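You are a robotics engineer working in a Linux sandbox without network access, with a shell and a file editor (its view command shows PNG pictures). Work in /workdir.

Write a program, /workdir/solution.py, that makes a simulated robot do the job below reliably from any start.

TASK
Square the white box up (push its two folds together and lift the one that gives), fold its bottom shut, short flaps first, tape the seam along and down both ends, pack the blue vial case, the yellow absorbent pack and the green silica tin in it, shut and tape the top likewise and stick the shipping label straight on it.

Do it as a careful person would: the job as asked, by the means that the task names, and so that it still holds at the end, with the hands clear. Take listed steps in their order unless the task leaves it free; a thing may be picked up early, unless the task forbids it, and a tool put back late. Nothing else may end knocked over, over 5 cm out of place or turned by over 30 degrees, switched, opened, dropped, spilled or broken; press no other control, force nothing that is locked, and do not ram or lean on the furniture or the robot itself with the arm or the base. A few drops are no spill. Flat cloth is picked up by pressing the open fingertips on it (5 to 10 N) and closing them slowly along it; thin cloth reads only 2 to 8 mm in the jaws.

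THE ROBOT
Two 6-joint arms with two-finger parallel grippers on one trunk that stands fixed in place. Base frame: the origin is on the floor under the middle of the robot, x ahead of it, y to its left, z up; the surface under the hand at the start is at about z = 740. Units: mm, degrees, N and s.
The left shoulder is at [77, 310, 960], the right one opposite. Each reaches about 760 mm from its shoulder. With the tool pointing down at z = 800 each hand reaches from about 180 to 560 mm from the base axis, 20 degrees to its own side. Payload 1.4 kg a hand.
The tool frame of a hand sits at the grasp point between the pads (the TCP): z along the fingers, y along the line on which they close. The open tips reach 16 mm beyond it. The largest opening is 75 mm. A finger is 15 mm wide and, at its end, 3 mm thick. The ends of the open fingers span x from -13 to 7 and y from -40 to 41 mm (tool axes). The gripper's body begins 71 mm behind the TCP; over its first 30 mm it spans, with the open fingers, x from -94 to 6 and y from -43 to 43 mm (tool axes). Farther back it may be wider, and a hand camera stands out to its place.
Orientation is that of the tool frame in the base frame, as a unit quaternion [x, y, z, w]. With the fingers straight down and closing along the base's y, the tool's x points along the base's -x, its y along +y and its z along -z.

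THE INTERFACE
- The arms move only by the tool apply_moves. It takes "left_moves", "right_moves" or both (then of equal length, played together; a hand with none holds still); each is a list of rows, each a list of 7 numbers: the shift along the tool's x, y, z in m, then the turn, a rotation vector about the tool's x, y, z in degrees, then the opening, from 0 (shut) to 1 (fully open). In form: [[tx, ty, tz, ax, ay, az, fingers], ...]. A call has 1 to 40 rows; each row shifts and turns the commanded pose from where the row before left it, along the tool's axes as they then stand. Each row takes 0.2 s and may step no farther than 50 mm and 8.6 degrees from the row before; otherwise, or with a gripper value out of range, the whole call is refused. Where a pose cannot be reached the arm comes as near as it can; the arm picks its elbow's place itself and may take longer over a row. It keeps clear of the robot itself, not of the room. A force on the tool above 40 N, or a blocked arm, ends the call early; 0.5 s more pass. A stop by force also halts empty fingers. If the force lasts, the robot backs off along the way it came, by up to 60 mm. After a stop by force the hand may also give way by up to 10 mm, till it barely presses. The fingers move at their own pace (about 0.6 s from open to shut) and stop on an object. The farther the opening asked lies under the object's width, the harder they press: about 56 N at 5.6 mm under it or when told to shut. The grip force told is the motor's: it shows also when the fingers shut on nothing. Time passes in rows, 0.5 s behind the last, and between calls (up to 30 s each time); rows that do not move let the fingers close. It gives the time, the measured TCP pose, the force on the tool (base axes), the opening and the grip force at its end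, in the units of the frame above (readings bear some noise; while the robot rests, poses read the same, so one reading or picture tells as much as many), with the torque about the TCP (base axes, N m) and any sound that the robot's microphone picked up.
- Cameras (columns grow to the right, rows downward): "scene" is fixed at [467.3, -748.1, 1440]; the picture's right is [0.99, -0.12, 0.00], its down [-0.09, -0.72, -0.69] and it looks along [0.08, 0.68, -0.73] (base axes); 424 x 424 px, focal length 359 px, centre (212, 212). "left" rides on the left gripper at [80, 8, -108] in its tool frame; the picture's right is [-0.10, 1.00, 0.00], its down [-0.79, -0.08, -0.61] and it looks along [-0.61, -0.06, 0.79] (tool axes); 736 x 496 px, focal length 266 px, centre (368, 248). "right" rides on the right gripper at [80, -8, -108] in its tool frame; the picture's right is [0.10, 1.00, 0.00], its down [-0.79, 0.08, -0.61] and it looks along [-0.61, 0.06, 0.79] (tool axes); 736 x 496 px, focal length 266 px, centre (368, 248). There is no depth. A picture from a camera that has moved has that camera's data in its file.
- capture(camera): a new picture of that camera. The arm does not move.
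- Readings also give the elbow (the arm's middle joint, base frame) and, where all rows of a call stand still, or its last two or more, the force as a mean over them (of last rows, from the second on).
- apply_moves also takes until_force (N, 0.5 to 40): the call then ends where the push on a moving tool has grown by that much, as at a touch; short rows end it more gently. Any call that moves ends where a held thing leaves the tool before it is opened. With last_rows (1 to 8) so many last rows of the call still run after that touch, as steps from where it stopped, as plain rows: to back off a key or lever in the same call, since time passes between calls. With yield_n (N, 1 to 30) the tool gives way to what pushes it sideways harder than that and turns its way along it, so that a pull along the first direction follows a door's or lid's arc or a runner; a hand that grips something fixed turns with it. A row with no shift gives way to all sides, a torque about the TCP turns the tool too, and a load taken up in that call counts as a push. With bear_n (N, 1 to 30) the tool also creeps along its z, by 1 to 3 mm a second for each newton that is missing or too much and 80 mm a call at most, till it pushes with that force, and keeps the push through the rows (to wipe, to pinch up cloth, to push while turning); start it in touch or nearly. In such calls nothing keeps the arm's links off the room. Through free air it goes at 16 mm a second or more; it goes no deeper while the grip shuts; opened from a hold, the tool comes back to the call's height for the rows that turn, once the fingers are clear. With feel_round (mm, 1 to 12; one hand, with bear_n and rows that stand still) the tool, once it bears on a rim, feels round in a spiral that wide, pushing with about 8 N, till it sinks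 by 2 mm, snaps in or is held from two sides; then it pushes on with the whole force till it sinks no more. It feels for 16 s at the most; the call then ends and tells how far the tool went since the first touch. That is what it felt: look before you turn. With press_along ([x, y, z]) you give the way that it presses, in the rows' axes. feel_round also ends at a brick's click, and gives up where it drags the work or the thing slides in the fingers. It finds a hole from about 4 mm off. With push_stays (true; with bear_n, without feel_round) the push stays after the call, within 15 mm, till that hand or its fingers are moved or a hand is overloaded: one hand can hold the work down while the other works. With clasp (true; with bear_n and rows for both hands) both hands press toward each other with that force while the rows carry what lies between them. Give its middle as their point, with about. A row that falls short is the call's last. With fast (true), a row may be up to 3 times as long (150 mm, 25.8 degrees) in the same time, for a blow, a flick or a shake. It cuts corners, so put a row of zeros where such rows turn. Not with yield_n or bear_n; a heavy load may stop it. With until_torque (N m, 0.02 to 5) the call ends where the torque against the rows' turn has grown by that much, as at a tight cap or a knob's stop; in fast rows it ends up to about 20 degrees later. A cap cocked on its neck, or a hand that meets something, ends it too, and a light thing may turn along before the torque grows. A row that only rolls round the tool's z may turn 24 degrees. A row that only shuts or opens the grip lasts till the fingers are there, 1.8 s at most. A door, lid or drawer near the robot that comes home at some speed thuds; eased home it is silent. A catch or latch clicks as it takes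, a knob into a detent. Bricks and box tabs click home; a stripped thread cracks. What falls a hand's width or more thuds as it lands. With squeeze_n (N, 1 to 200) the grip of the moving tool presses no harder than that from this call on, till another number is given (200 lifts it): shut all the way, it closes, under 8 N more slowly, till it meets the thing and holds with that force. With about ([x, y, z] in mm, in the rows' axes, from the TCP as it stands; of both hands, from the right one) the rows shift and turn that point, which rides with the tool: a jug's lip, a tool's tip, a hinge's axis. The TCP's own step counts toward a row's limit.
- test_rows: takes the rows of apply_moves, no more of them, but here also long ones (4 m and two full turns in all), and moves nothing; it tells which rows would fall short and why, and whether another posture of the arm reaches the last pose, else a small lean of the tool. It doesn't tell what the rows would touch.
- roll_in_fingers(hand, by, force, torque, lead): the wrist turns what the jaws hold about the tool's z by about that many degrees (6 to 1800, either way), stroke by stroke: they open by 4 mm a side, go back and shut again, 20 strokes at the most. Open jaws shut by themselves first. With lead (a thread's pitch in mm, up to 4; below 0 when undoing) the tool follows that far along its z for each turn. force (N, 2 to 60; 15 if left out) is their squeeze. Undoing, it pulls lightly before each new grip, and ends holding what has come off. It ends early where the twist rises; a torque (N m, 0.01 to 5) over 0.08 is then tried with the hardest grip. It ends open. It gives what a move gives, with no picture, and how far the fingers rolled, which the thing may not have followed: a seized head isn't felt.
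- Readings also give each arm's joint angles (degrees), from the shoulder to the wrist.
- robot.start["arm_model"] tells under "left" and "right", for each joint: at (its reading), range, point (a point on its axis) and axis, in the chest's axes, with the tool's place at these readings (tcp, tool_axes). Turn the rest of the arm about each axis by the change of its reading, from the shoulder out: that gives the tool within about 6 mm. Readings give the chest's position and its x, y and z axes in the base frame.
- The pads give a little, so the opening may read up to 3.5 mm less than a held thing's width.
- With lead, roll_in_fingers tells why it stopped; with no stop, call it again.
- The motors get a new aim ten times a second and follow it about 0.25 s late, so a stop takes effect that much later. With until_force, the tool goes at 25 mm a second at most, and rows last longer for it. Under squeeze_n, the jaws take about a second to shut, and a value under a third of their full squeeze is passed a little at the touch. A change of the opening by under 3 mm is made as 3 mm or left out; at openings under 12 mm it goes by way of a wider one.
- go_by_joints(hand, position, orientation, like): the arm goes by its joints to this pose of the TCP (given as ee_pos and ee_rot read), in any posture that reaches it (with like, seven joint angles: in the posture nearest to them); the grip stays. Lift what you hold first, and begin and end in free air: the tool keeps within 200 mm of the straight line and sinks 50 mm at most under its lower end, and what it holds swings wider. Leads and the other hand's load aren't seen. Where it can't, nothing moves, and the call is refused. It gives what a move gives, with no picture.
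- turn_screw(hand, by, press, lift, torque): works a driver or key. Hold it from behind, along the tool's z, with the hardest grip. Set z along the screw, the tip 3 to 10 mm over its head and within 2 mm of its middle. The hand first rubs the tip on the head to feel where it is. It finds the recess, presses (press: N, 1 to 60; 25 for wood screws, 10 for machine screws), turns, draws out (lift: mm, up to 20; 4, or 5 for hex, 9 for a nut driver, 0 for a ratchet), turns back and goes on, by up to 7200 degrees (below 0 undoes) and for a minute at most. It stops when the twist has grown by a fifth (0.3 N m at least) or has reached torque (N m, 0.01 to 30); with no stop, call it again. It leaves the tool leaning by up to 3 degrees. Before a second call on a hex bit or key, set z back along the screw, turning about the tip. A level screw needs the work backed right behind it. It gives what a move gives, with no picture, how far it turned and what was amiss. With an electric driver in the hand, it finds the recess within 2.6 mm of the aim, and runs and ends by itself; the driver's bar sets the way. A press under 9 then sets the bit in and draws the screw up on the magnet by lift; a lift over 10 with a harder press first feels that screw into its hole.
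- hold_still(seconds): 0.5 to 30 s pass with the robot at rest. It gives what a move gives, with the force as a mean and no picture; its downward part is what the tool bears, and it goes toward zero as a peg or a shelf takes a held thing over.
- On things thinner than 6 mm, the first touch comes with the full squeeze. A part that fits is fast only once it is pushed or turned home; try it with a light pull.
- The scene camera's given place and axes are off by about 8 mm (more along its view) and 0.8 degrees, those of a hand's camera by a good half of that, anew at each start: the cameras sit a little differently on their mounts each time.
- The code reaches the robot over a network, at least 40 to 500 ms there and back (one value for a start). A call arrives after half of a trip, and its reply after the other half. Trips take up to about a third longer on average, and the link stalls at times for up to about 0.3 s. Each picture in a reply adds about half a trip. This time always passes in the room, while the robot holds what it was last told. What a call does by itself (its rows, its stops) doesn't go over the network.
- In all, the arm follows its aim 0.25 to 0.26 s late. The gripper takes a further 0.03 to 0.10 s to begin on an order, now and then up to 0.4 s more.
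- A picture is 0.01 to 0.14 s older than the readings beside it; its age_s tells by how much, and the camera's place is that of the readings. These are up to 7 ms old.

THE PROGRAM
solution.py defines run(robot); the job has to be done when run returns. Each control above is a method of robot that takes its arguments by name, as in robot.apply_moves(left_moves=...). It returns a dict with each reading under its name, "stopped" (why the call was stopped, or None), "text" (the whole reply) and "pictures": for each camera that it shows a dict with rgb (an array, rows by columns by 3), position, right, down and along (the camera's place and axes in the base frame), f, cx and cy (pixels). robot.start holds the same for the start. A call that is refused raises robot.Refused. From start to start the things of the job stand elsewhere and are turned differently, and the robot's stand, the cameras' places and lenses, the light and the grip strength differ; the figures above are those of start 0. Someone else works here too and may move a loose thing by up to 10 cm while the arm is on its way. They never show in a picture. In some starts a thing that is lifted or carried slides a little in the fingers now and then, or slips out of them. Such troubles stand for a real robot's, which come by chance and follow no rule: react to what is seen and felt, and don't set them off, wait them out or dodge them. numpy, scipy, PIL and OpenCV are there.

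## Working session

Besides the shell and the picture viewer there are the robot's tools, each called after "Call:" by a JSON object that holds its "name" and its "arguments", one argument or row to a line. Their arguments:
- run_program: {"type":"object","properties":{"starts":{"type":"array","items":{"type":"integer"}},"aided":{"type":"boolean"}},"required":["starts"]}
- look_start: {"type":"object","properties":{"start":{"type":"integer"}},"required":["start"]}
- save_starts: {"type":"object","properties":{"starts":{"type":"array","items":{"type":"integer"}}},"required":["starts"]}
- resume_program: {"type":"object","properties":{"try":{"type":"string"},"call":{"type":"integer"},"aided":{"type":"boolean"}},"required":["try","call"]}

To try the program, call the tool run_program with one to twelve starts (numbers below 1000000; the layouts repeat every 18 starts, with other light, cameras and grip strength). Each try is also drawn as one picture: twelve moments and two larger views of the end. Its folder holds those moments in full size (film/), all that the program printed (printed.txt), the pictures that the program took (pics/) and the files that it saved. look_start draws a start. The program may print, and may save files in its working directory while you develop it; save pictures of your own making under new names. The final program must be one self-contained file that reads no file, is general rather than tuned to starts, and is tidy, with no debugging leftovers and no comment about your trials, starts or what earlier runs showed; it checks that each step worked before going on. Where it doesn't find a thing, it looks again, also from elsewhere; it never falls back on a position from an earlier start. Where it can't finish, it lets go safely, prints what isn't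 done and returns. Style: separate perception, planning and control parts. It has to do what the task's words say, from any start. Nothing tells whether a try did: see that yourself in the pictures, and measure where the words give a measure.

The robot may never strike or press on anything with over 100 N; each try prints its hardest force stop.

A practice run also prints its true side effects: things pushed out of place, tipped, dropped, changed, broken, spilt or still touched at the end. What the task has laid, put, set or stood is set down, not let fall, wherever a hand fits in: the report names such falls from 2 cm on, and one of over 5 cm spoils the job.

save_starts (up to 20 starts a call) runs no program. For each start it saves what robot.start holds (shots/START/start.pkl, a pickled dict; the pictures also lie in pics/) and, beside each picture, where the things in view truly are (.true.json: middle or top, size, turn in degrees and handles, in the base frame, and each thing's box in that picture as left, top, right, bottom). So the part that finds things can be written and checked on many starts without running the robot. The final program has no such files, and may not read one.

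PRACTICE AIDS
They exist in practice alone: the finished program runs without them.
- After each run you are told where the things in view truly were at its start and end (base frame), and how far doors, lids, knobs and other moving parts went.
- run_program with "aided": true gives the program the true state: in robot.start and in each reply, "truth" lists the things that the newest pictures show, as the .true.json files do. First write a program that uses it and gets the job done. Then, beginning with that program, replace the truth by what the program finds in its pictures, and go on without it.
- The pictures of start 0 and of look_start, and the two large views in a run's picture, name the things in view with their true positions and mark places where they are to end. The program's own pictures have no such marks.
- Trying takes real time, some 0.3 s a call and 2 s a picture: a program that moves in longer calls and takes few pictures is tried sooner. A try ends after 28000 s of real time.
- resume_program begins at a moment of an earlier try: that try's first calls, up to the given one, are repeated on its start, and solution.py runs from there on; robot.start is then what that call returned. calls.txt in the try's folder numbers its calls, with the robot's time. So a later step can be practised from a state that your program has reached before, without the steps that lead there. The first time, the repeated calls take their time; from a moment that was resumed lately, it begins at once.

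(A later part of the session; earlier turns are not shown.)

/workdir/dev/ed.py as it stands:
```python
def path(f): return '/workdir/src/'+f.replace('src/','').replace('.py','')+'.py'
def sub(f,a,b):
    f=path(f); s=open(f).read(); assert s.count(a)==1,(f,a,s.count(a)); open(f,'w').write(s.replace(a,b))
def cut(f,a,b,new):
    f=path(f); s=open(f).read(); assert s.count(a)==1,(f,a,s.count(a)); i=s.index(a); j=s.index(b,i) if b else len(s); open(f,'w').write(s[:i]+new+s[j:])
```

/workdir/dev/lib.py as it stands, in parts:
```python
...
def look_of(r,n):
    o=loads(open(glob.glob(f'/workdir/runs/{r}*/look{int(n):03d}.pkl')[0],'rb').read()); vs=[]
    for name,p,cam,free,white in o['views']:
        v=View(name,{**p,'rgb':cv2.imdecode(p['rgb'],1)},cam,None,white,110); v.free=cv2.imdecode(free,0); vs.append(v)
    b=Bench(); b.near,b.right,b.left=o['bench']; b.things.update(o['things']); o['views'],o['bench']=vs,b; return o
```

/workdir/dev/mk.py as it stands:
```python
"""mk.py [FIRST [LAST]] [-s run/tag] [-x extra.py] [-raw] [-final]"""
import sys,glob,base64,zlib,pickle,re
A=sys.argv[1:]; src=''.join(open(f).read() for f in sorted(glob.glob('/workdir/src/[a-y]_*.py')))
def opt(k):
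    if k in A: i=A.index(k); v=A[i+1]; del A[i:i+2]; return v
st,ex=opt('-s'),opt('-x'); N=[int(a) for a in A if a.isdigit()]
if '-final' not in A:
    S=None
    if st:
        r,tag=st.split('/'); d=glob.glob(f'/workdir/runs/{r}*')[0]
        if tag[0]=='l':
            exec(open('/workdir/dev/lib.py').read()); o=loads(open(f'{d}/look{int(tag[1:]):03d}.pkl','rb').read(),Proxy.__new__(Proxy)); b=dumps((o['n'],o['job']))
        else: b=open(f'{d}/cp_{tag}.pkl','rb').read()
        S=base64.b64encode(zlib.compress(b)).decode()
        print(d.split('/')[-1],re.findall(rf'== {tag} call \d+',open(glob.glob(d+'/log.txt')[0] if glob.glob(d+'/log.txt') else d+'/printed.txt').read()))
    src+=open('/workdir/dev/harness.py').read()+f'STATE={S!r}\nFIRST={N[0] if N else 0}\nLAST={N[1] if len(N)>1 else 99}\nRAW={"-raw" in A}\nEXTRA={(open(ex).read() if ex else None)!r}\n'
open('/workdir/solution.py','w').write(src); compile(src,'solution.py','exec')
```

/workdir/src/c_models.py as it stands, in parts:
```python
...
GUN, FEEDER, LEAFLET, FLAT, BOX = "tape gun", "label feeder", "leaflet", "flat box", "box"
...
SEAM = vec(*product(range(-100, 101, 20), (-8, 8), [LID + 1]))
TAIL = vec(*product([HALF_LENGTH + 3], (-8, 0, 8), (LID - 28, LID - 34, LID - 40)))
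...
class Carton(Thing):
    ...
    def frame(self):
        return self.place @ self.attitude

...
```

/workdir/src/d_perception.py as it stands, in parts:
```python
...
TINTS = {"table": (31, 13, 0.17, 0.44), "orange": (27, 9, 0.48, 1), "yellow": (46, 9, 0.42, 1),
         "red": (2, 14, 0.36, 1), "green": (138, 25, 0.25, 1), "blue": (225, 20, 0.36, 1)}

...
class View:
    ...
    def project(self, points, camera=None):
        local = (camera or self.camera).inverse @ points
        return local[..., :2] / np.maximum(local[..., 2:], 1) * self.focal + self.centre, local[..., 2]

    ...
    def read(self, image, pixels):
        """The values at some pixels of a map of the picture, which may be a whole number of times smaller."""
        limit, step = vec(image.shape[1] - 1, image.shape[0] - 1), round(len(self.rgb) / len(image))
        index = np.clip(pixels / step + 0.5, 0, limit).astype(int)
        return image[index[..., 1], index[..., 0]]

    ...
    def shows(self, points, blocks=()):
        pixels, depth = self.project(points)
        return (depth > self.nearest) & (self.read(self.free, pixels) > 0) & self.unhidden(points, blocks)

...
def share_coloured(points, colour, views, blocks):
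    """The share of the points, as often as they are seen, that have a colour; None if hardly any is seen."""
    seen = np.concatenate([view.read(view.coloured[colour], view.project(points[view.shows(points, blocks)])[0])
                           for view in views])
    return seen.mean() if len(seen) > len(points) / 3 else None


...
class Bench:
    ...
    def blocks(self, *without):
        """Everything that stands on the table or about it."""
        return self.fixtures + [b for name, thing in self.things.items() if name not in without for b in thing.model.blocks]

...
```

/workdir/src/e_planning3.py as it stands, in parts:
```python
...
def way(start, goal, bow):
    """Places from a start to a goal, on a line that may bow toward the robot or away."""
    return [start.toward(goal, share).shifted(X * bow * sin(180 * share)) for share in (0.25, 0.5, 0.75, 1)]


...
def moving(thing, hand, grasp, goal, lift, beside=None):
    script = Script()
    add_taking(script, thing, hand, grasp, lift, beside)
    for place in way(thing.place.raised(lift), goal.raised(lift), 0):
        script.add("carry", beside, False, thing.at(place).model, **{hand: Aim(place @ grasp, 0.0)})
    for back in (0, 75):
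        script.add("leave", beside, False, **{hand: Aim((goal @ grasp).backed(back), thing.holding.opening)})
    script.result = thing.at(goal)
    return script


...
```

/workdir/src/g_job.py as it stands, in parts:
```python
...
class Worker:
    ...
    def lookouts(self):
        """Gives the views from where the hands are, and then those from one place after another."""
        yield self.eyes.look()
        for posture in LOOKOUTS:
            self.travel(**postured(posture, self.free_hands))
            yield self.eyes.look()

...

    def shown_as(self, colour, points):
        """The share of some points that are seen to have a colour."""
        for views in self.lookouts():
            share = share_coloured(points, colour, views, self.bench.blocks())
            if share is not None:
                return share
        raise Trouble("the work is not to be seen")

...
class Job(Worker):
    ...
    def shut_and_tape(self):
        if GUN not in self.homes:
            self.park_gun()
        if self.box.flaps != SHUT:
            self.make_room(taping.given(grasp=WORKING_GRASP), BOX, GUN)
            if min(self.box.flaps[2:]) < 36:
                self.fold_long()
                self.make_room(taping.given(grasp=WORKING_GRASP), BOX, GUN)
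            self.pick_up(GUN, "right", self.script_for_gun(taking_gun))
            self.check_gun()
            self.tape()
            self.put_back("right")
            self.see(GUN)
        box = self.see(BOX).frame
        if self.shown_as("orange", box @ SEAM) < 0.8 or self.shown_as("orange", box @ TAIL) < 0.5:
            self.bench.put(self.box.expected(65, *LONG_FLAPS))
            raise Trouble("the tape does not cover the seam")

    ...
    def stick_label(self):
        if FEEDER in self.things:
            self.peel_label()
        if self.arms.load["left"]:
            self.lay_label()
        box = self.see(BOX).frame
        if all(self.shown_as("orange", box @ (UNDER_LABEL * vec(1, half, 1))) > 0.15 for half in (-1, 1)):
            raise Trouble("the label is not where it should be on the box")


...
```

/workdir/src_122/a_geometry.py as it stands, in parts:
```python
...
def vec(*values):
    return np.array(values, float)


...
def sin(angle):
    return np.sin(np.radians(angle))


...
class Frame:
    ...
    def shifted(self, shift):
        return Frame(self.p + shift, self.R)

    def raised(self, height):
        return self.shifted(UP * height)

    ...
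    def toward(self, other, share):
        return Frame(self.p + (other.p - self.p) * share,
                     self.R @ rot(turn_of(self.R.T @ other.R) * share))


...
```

View /workdir/v/a.png

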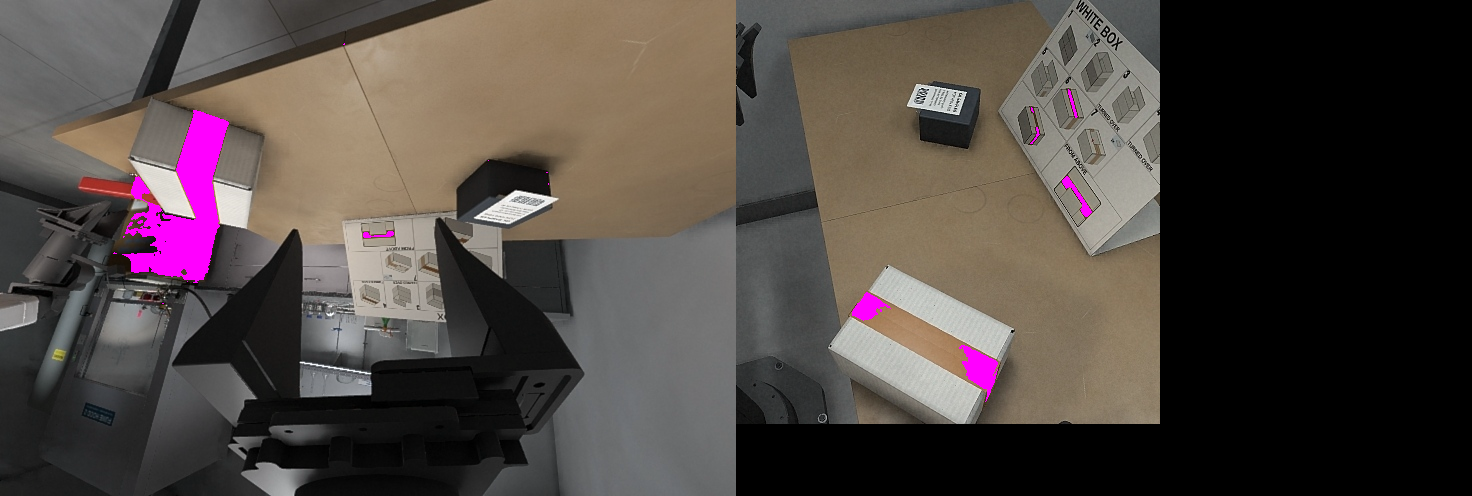

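```bash
cd /workdir; export OMP_NUM_THREADS=1; cat > dev/t4.py <<'EOF'
import sys,re; sys.path.insert(0,'dev'); from lib import *
def sat(v,P,bl):
    s=v.shows(P,bl)
    if s.sum()<len(P)/3: return None
    sm=cv2.GaussianBlur((v.rgb/v.white).astype(np.float32),(0,0),0.8); H=cv2.cvtColor(sm,cv2.COLOR_RGB2HSV)
    x=v.read(H,v.project(P[s])[0]); return np.percentile(x[:,1],20),np.percentile(x[:,1],80),np.median(x[:,0])
R={}
for d in sorted(glob.glob('runs/10[014]_*')+glob.glob('runs/114_*')+glob.glob('runs/122_*')+glob.glob('runs/126_*')):
    r=d[5:]; L=open(d+'/log.txt').read()
    for m in list(re.finditer(r'snap stopped None\n(?:.*\n){0,3}?  \[(\d+)\] box',L))[:2]:
        try: o=look_of(r,int(m.group(1))+3)
        except Exception: continue
        B=o['things'][BOX]; bl=o['bench'].blocks()
        for v in o['views']:
            for k,P in (('seam',SEAM),('flap',SEAM*vec(1,6,1)),('tail',TAIL),('wall',TAIL+vec(0,48,0))):
                x=sat(v,B.frame@P,bl)
                if x: R.setdefault(k,[]).append((*x,r,v.name))
for k,X in R.items():
    print(k,len(X),'low',[(round(x[0],2),x[3][-7:],x[4][0]) for x in sorted(X)[:5]],'high',[(round(float(x[1]),2),x[3][-7:],x[4][0]) for x in sorted(X,key=lambda x:-x[1])[:5]],'hue',np.percentile([x[2] for x in X],[0,5,95,100]))
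EOF
python dev/t4.py | sed 's/np.float[0-9]*//g'; sed -n '/== 6 /,/== 7 /p' runs/126_start50/log.txt | cut -c1-170 | head -40; sed -n '/== 1 /,/== r275/p' runs/126_start54/log.txt | cut -c1-170 | grep -v "pe gun NOT" | (head -14; echo ...; tail -22)
```

```text
seam 167 low [((0.0), 'start26', 's'), ((0.0), 'start26', 's'), ((0.0), 'start37', 's'), ((0.01), 'start37', 'l'), ((0.01), 'start37', 'l')] high [(0.76, 'start33', 's'), (0.76, 'start39', 's'), (0.76, 'start33', 's'), (0.75, 'start39', 's'), (0.74, 'start27', 's')] hue [27.3 29.8 32.1 34.8]
flap 167 low [((0.0), 'start29', 's'), ((0.0), 'start29', 's'), ((0.0), '_start2', 'l'), ((0.0), 'start27', 's'), ((0.0), 'start53', 's')] high [(0.09, 'start58', 'l'), (0.07, 'start44', 'l'), (0.06, 'start47', 's'), (0.06, 'start46', 'l'), (0.05, 'start52', 'l')] hue [ 26.8  45.5 257.1 322.6]
tail 101 low [((0.01), 'start47', 'l'), ((0.06), 'start37', 'l'), ((0.08), 'start26', 'l'), ((0.08), 'start49', 'l'), ((0.09), 'start26', 'l')] high [(0.86, 'start35', 'l'), (0.85, 'start58', 'l'), (0.84, 'start58', 'l'), (0.83, 'start31', 'l'), (0.83, 'start32', 'l')] hue [ 27.6  29.   31.4 351.2]
wall 102 low [((0.01), 'start40', 'l'), ((0.02), 'start54', 'l'), ((0.02), 'start55', 'l'), ((0.02), 'start47', 'l'), ((0.03), 'start46', 'l')] high [(0.19, 'start58', 'l'), (0.18, 'start34', 's'), (0.17, 'start30', 'l'), (0.16, 'start48', 'l'), (0.16, 'start35', 'l')] hue [ 15.9  19.6  39.6 353. ]
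== 6 call 295 t=676
   pack the blue vial case
 packing  w0.2 0s  
  [299] l case (513,348,24) T (514,340,24) z759 0s
  [303] l case (515,350,24) T (514,340,24) z759 0s
  [310] box (400,-16,87) tip0 lean0 [0,0,0,0] T (396,-22,86) z792 tip0 wall89 fb90 bb90 rb90 1s
 peering  w0.1 0s  
  [318] box (397,-15,86) tip0 lean0 [0,0,0,0] T (396,-22,86) z792 tip0 wall89 lb90 fb90 bb90 rb90 1s
== 7 call 320 t=714
== 1 call 29 t=54
   square the box up
 opening  w3.1 2s ['case'] xtures/0@then26=3
 setting_aside  w0.1 0s  
 FAIL setting_aside (563,139,-57) feeder/0@take2=9
 drawing_in  w1.9 1s  
 opening  w3.1 0s  xtures/0@then26=3
  [47] at box (527,-169,27) T (529,-154,28) 0s
  [58] box (496,-121,117) tip90 lean9 [0,0,0,0] T (499,-105,118) z818 tip90 wall80  3s
== 2 call 58 t=147
   stand the box on end
 standing_up ->(537,-37,90) w1.4 8s  
 shifting  w2.0 1s  
  [62] box (497,-120,116) tip90 lean9 [0,0,0,0] T (499,-105,118) z818 tip90 wall80  4s
...
  [556] heard rip, rip, rip, rip stopped None
  [557] heard rip, rip, snap, rip stopped None
  [558] heard snap stopped None
  [567] pe gun (536,-419,60) T (552,-399,61) z769 0s
  [570] box (503,-174,133) tip0 lean0 [90,90,90,90] T (506,-160,136) z792 tip0 wall89 lt90 ft90 bt90 rt90 1s
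== 11 call 576 t=1309
   put the tape gun back
 returning_gun  w1.4 0s  
  [580] pe gun (537,-416,59) T (552,-399,61) z769 0s
  [584] pe gun (540,-417,60) T (552,-399,61) z769 0s
  [596] pe gun (653,-506,24) T (665,-486,26) z769 0s
== 12 call 596 t=1341
   stick the label on
 peeling  w0.0 0s  
 labelling  w0.0 0s  
 peeling  w0.0 0s  
  [600] feeder (670,168,3) T (664,189,5) z777 0s
 labelling  w0.0 0s  
  [609] box (503,-178,134) tip0 lean0 [90,90,90,90] T (506,-160,136) z792 tip0 wall89 bb90 lt90 ft90 bt90 rt90 1s
  [624] box (503,-177,134) tip0 lean0 [90,90,90,90] T (507,-161,136) z792 tip0 wall89 bb90 lt90 ft90 bt90 rt90 1s
== 99 call 630 t=1449
END cpu 196
```

```bash
cd /workdir; export OMP_NUM_THREADS=1; cat > dev/t.py <<'EOF'
from ed import *
sub('d_perception.py','''"red": (2, 14, 0.36, 1), "green": (138, 25, 0.25, 1), "blue": (225, 20, 0.36, 1)}''','''"red": (2, 14, 0.36, 1), "green": (138, 25, 0.25, 1), "blue": (225, 20, 0.36, 1),
         "taped card": (29, 12, 0.27, 1)}''')
sub('g_job.py','''self.shown_as("orange", box @ SEAM) < 0.8 or self.shown_as("orange", box @ TAIL) < 0.5''','''self.taped_share(box @ SEAM) < 0.8 or self.taped_share(box @ TAIL) < 0.5''')
sub('g_job.py','''self.shown_as("orange", box @ (UNDER''','''self.taped_share(box @ (UNDER''')
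sub('g_job.py','''    def shown_as(self, colour, points):
        """The share of some points that are seen to have a colour."""
        for views in self.lookouts():
            share = share_coloured(points, colour, views, self.bench.blocks())''','''    def taped_share(self, points):
        """The share of some points on the box at which tape is seen."""
        for views in self.lookouts():
            share = share_coloured(points, "taped card", views, self.bench.blocks())''')
EOF
PYTHONPATH=dev python dev/t.py; grep -n shown_as src/*.py; sed -n '/== 7 /,/== 8 /p' runs/126_start50/log.txt | cut -c1-170; sed -n '/^32[0-9] /p;/^33[0-4] /p' runs/126_start50/moves.txt | cut -c1-220; awk '/\[25[0-9]\]/{f=1} /\[30[0-9]\]/{f=0} f' runs/126_start54/log.txt | cut -c1-170
```

```text
== 7 call 320 t=714
   pack the yellow absorbent pack
 FAIL packing (361,-24,99) body1@lower7=5 feeder/0@take2=10
 setting_aside  w2.4 1s  
  [324] t pack (354,204,-90) T (352,200,-90) z755 1s
  [328] t pack (351,205,-90) T (352,200,-90) z755 0s
A try failed, as the left hand cannot reach [355. 330. 847.].
== r331 call 331 t=747
  [343] box (398,-17,86) tip0 lean0 [0,0,0,0] T (396,-22,86) z792 tip0 wall89 lb90 fb90 bb90 rb90 1s
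 FAIL packing (360,-29,104) marg1@above5=4 body1@lower7=4 edge@ready0=3 feeder/0@take2=10
 setting_aside  w4.9 1s  marg1@carry6=5 feeder/0@ready0=4
  [347] t pack (355,206,-91) T (356,202,-92) z755 0s
  [351] t pack (355,207,-91) T (356,202,-92) z755 0s
  [363] feeder NOT FOUND, guess (474,177,-6) T (472,172,-9) z777 1s
  [363] t pack (353,456,123) T (357,449,123) z755 0s
 packing ->(395,-17,125) w1.5 8s  
 shifting  w4.3 4s  edge@shift5=4 feeder/3@shift4=4
  [367] feeder (474,179,-7) T (472,172,-9) z777 0s
  [367] box (398,-16,87) tip0 lean0 [0,0,0,0] T (396,-22,86) z792 tip0 wall89 lb90 fb90 bb90 rb90 0s
  [374] box (392,-20,127) tip0 lean0 [0,0,0,0] T (388,-25,128) z792 tip0 wall89 fb90 bb90 rb90 1s
 packing  w1.5 0s  
  [378] t pack (351,458,123) T (357,449,123) z755 0s
  [382] t pack (350,458,124) T (357,449,123) z755 0s
  [389] box (392,-21,128) tip0 lean0 [0,0,0,0] T (388,-25,128) z792 tip0 wall89 fb90 bb90 rb90 1s
 peering  w0.2 0s  
  [397] box (389,-20,127) tip0 lean0 [0,0,0,0] T (385,-26,128) z792 tip0 wall89 fb90 bb90 rb90 1s
== 8 call 399 t=880
321 prepare 29r | l at [353 244 807] off [-2.6 -1.9 -0.7] 1d ask [0 0 0] push [0 4 4] F [0 1 2] w 74.9 | r at [319 -222 984] off [-2.8 -0.1 2.5] 0d ask [0 0 0] push [5 2 -9] F [1 0 3] w 74.9
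325 prepare 1r | l at [355 242 807] off [-3.9 -1. -1.2] 0d ask [0 0 0] push [0 3 3] F [-1 -1 1] w 74.9 | r at [319 -222 984] off [-3.1 -0.2 1.9] 1d ask [0 0 0] push [5 2 -8] F [1 0 2] w 74.9
326 pick_up 3r | l at [355 223 784] off [-1.5 -2.1 -1.4] 1d ask [0 0 0] push [0 6 5] F [-3 0 2] w 74.9
329 pick_up 6r | l at [354 195 748] off [-1.8 -1.4 -0.2] 0d ask [0 0 0] push [0 3 3] F [1 0 1] w 74.9
330 pick_up 2r | l at [354 195 748] off [-1.3 -2.5 -0.3] 0d ask [0 0 0] push [0 6 5] F [1 0 0] w 51.8
331 pick_up 9r | l at [354 195 836] off [-1.9 -2.6 -0.1] 0d ask [0 0 0] push [0 6 5] F [1 0 -2] w 51.8
331 move_thing 24r | l at [347 459 836] off [6. -266.5 -0.1] 115d ask [0 0 0] push [0 6 5] F [1 0 -2] w 51.8
334 withdraw 2r | r at [316 -222 986] off [-0.4 -0.1 -0.2] 0d ask [0 0 0] push [0 0 0] F [-1 0 -1] w 74.9
  [258] box (494,-168,139) tip180 lean0 [0,0,0,0] T (498,-154,140) z866 tip180 wall89 fb90 bb90 rb90 1s
  [265] box (487,-6,87) tip180 lean0 [0,0,0,0] T (486,8,87) z866 tip180 wall89 fb90 bb90 rb90 1s
 laying_down  w3.5 2s ['case', 'pack'] marg2@turn9=3
 setting_aside  w0.1 2s ['pack'] 
A try failed, as there is no free place for the yellow absorbent pack.
== r265 call 265 t=641
  [275] box (487,-7,86) tip180 lean0 [0,0,0,0] T (486,8,87) z866 tip180 wall89 lb90 fb90 bb90 rb90 1s
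 laying_down  w3.6 2s ['pack'] marg2@leave10=4
 setting_aside  w0.0 2s ['case'] 
 FAIL setting_aside (477,171,-57) 
 drawing_in  w0.2 0s  
  [279] l case (477,169,-56) T (469,183,125) z759 0s
  [285] l case (408,183,-57) T (399,195,125) z759 0s
 setting_aside  w0.0 0s  
  [289] t pack (471,268,-25) T (463,281,157) z755 0s
  [293] t pack (473,268,-25) T (463,281,157) z755 0s
```

```bash
cd /workdir; sed -n 1,222p src/e_planning3.py
```

```text
# --- the recipes ----------------------------------------------------------------------

X, Y = EYE[0], EYE[1]
END_WALL = HALF_LENGTH + HALF_CARD


def resting(hand, outward=0.0):
    return Aim(tool_at(hand, mirrored(hand, (outward - 10, -25, 125, 45, 10, 0))), 1.0)


REST = {hand: resting(hand) for hand in HANDS}


def touch(frame, point, R, into, force=0.0, grip=0.0, down=0.0):
    """The fingertips at a point of a frame, leading with the corner that meets the surface first."""
    x, y, _ = np.tanh(4 * into @ R)
    at = vec(9 * x - 3, 3 * y * (grip == 0), 16)
    return Aim(frame @ placing(at, vec(*point), R), grip, frame.R @ into * force - UP * down, at)


def both(aim_of):
    return {hand: aim_of(hand, SIDE[hand]) for hand in HANDS}


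def way(start, goal, bow):
    """Places from a start to a goal, on a line that may bow toward the robot or away."""
    return [start.toward(goal, share).shifted(X * bow * sin(180 * share)) for share in (0.25, 0.5, 0.75, 1)]


def past(start, goal, by, turned_by):
    """A place a little beyond a goal, for a thing that trails the fingers."""
    ahead = goal.p - start.p
    return Frame(goal.p + by * ahead / (np.linalg.norm(ahead) + 3),
                 goal.R @ rot_z(turned_by * np.tanh((goal.yaw - start.yaw) / 3)))


@recipe(tilt=(0, 14, 40), apart=(60, 110, 150), near=(-40, 10, 60), bow=(-60, 0, 60))
def dragging(flat, goal, tilt, apart, near, bow):
    """Two fingertips on top of the flat box slide it over the table."""
    def press(place, height, force=0, toward=None):
        def aim(hand, side):
            point = vec(-near, apart * side, 11 + height)
            aim = touch(Frame(), place @ point, leaning(-25 * side, tilt, -25 * side), -UP, force)
            drag = (toward or place) @ point - place @ point
            return aim._replace(push=aim.push + drag / (np.linalg.norm(drag) + 1) * force * 0.6)
        return both(aim)

    script, beyond = Script(), past(flat.place, goal, 8, 2.5)
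    places = [flat.place, *way(flat.place, beyond, bow)]
    script.add("ready", flat.model, **press(flat.place, 45))
    for force in (0, 5):
        script.add("take", flat.model, **press(flat.place, 0, force))
    for place, toward in zip(places, [*places[1:], beyond]):
        script.add("shift", flat.at(place).model, **press(place, 0, 5, toward))
    for height in (0, 45):
        script.add("leave", **press(beyond, height))
    return script


@recipe(left_toward=(-110, -50, -10), left_tilt=(20, 45, 70), right_toward=(10, 55, 120), right_tilt=(20, 42, 70),
        left_roll=(-100, 0, 100), right_roll=(-100, 0, 100), follow=(0, 0.5, 1), near=(-25, 0, 25),
        up=(-15, 10, 30), bow=(-60, 0, 60))
def shifting(carton, goal, left_toward, left_tilt, right_toward, right_tilt, left_roll, right_roll,
             follow, near, up, bow):
    """Two fingertips, one on each end wall, slide the box over the table."""
    lean = {"left": (left_toward, left_tilt, left_toward + left_roll),
            "right": (right_toward, right_tilt, right_toward + right_roll)}

    def hold(place, gap, force=0, raised=0):
        middle = (carton.place.yaw + goal.yaw) / 2
        turn = rot_z(follow * (place.yaw - middle) + (middle - 90) / 2 - place.yaw)
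        point = vec(0, near, carton.attitude.p[2] + up + raised) - X * up * sin(carton.lean) * sin(carton.tip)
        return both(lambda hand, side: touch(place, point + X * side * (END_WALL + gap),
                                             turn @ leaning(*lean[hand]), -side * X, force))

    script, beyond = Script(), past(carton.place, goal, 5, 2.5 * (carton.tip != 90))
    script.add("ready", carton.solid, **hold(carton.place, 28, raised=10))
    script.add("take", carton.solid, **hold(carton.place, 0))
    for place in (carton.place, *way(carton.place, beyond, bow)):
        script.add("shift", carton.at(place).solid, **hold(place, 0, 8))
    script.add("leave", **hold(beyond, 0))
    script.add("leave", carton.at(goal).solid, **hold(goal, 28, raised=10))
    return script


SLACK, UPPER_LAYER = 8.0, 10.2


def lying(angle):
    """The place of the box in that of the flat box, when its short walls have come up by an angle."""
    return level(0, 75 - HALF_WIDTH * cos(angle), 90, 0)


@recipe(station=((450, 500, 560), (-260, -100, 100), (-25, 0, 25)),
        left_toward=(-115, -90, -50), left_tilt=(20, 28, 36), right_lean=(15, 18, 26), right_forward=(5, 14, 30))
def opening(box, height, left_toward, left_tilt, right_lean, right_forward):
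    """One open finger of the right hand pushes its fold toward the other and carries it up by friction.

    It takes the walls well past square, so that they spring back to about square. The fold gives
    only if that finger is on the upper layer alone and the left hand's on the lower one.
    """
    start = 0 if box.name == FLAT else 90 - box.lean
    floor = (box.place @ lying(start).inverse if start else box.place) @ Frame(Y * SLACK)

    def raised_to(angle):
        return Carton(BOX, floor @ lying(angle), tip=90, lean=90 - angle)

    def stop(force=0, down=6, back=0, raised=0):
        point = (0, 185 + back, raised + 6 * sin(left_tilt))
        return touch(floor, point, leaning(left_toward, left_tilt), -Y, force, down=down)

    def finger(angle, gap, z, push=ZERO):
        R, tip = axes((tan(right_forward), tan(right_lean), -1), (-1, 0.15, 0)), vec(6, -FULL_OPENING / 2, 16)
        point = vec(0, -35 - 150 * cos(angle) - gap, 150 * sin(angle) + z)
        return Aim(floor @ placing(tip, point, R), 1.0, floor.R @ push, tip)

    def fold(angle, force, raised=0):
        return finger(angle, 0, 3.5 + raised, vec(0, cos(angle), -sin(angle)) * force)

    script, away = Script(), SLACK + 14
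    script.add("ready", box.model, left=stop(0, 0, 0, 35), right=finger(start, away, 40))
    script.add("sound", box.model, left=stop(0, 0), right=finger(start, away, min(height, 1)))
    script.add("sound", left=stop(), right=finger(start, away, min(height, 1), -4 * UP))
    for gap, force in ((12, 0), (-6, 0), (0, 10 * (start < 15))):
        script.add("take", left=stop(force), right=finger(start, gap, height, Y * force))
    for angle, force in ((9, 12), (9, 28), (16, 22), (28, 14), (45, 9), (60, 8), (75, 8), (90, 8)):
        if angle > start:
            script.add("lift" if angle < 50 else "raise", left=stop(force * cos(angle)), right=fold(angle, force))
    script.add("clear", raised_to(90).model, left=stop(0, 0, 8, 0))
    script.add("clear", raised_to(90).model, left=stop(0, 0, 20, 40))
    script.add("rest", raised_to(135).model, left=REST["left"])
    for angle, force, raised in ((105, 7, 0), (120, 6, 0), (132, 5, 0), (141, 5, 0), (128, 4, 0), (112, 2, 0),
                                 (96, 0, 0), (84, 0, 12), (84, 0, 40)):
        script.add("over", right=fold(angle, force, raised))
    script.result = raised_to(85)
    return script.then(standing_up(script.result, y=np.clip(script.result.place.p[1], -100, 60)))


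@recipe(station=((470, 510, 570), (-170, -20, 130), (65, 90, 115)),
        x=(380, 402, 470), y=(-170, -10, 130), yaw=(62, 90, 118), pitch=(7, 15, 22), last=(14, 19, 27),
        lift=(25, 45, 70), up=(-8, 6, 25), deep=(17, 23, 34))
def standing_up(carton, x, y, yaw, pitch, last, lift, up, deep, sole=1.0):
    """Both hands pinch the short flaps that face the robot and turn that end up.

    The wrists cannot turn all the way, so the box is rested on an edge, at the height called its sole,
    and the flaps swing in a light grip for the last part.
    """
    grasp = axes((0, sin(pitch), -cos(pitch)), Y)

    def pinch(box, grip, back=0, raised=0, turn=0):
        return both(lambda hand, side: Aim(box.frame.raised(raised) @ Frame(
            (side * HALF_LENGTH - up * sin(box.lean), -up * cos(box.lean), SHORT_HINGE + FLAP - deep + back), rot_x(turn) @ grasp), grip))

    def tipped(tip):
        box = replace(carton, lean=0.0, tip=tip)
        shift = HALF_WIDTH * (1 - cos(tip)) + box.depth * sin(tip)
        return box.at(level(x, y, yaw) @ Frame(Y * shift))

    script = Script()
    script.add("ready", carton.solid, **pinch(carton, 0.6, 68, 15))
    script.add("take", carton.solid, **pinch(carton, 0.6, 55))
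    script.add("take", carton.without(*SHORT_FLAPS), False, **pinch(carton, 0.6))
    for share in np.linspace(0, 1, 7):
        box = replace(carton, lean=0.0, tip=90 + (last - 90) * share,
                      place=carton.place.toward(tipped(last).place, share))
        height = lift + (18 - lift) * share
        script.add("turn", box.at(box.place.raised(height)).solid, **pinch(box, 0, raised=height))
    script.add("rest", **pinch(tipped(last), 0, raised=sole))
    for tip in np.linspace(last, 0, 3)[1:]:
        script.add("swing", tipped(tip).solid, **pinch(tipped(tip), 0, raised=sole - 2, turn=tip - last))
    script.add("leave", tipped(0).solid, **pinch(tipped(0), 0.5, 68, turn=-last - 15))
    script.result = tipped(0)
    return script.then(folding_short(tipped(0)))


FOLDING_STATION = ((380, 425, 470), (-170, -10, 130), (62, 90, 118))
TAPING_STATION = ((460, 497, 535), (-215, -178, -140), (130, 138, 146))
TAPE_END = 54.0
# A flap that has been folded by some angle springs back to about this share of it.
KEPT = 0.42
# The way along each flap's hinge to the robot, for a short flap, or to the left, for a long one.
TOWARD = (-1, 1, 1, -1)


def bending(carton, hand, flap, angle, along, pitch, deep, flipped, outward=0.0):
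    """A hand pinches a flap and turns it about its hinge. Pushed instead, the light box would slide or shear."""
    toward = TOWARD[flap]
    pointing = vec(-toward * sin(pitch), 0, -cos(pitch))
    grasp = Frame((toward * along, 0, FLAP - deep), axes(pointing, (1 - 2 * flipped) * toward * np.cross(pointing, Y)))
    script, start, end = Script(), carton.flaps[flap], KEPT * angle

    def add(name, angle, grip, back=0, **other):
        box = carton.folded(angle, flap)
        script.add(name, box.model if back else box.without(flap), False,
                   **{hand: Aim((box.hinge(flap, angle) @ grasp).backed(back), grip)}, **other)

    add("ready", start, 0.6, 70, **{OTHER[hand]: resting(OTHER[hand], outward)})
    add("take", start, 0.6)
    for step in (*np.linspace(start, angle, 5), (angle + end) / 2, end):
        add("bend", step, 0.0)
    add("bend", end, 0.5)
    add("leave", end, 0.5, 70)
    script.result = carton.expected(end, flap)
    return script


bending_short = recipe(FOLDING_STATION, angle=(36, 42, 50), along=(-45, -10, 25), pitch=(22, 40, 55), deep=(16, 20, 26),
                       flipped=[False])(bending)
bending_long = recipe(angle=(72, 82, 84), along=(78, 88, 92), pitch=(30, 55, 75), deep=(16, 20, 28),
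                      outward=(0, 25, 50), flipped=[False, True])(bending)
splaying = recipe(FOLDING_STATION, angle=[-18], along=(0, 60, 92), pitch=(0, 30, 70), deep=(16, 20, 28),
                  outward=(0, 25, 50), flipped=[False, True])(bending)


def on_flap(carton, flap, R, along, angle, force=0, out=HALF_CARD, radius=57):
    """A fingertip on the outside of a flap, with the tool's axes given in those of the box."""
    hinge = replace(carton, lean=0.0).hinge(flap, angle)
    return touch(hinge, (TOWARD[flap] * along, out, radius), hinge.R.T @ carton.frame.R @ R, -Y, force)
```

```bash
cd /workdir; export OMP_NUM_THREADS=1; cat > dev/t.py <<'EOF'
from ed import *
sub('e_planning3.py','''def way(start, goal, bow):
    """Places from a start to a goal, on a line that may bow toward the robot or away."""
    return [start.toward(goal, share).shifted(X * bow * sin(180 * share)) for share in (0.25, 0.5, 0.75, 1)]''','''def way(start, goal, bow=0.0, count=4):
    """Places from a start to a goal, on a line that may bow toward the robot or away."""
    shares = np.arange(1, count + 1) / count
    return [start.toward(goal, share).shifted(X * bow * sin(180 * share)) for share in shares]''')
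sub('e_planning3.py','goal.raised(lift), 0):','goal.raised(lift), count=8):')
EOF
PYTHONPATH=dev python dev/t.py; timeout 500 python dev/dry.py 4 2>&1 | tail -2 | cut -c1-200; python dev/mk.py; du -sh runs; df -h /workdir | tail -1
```

```text
 labelling  w0.0 0s  
DONE 4 311 955 114
11G	runs
/dev/vda        252G   13G   69G  16% /
```

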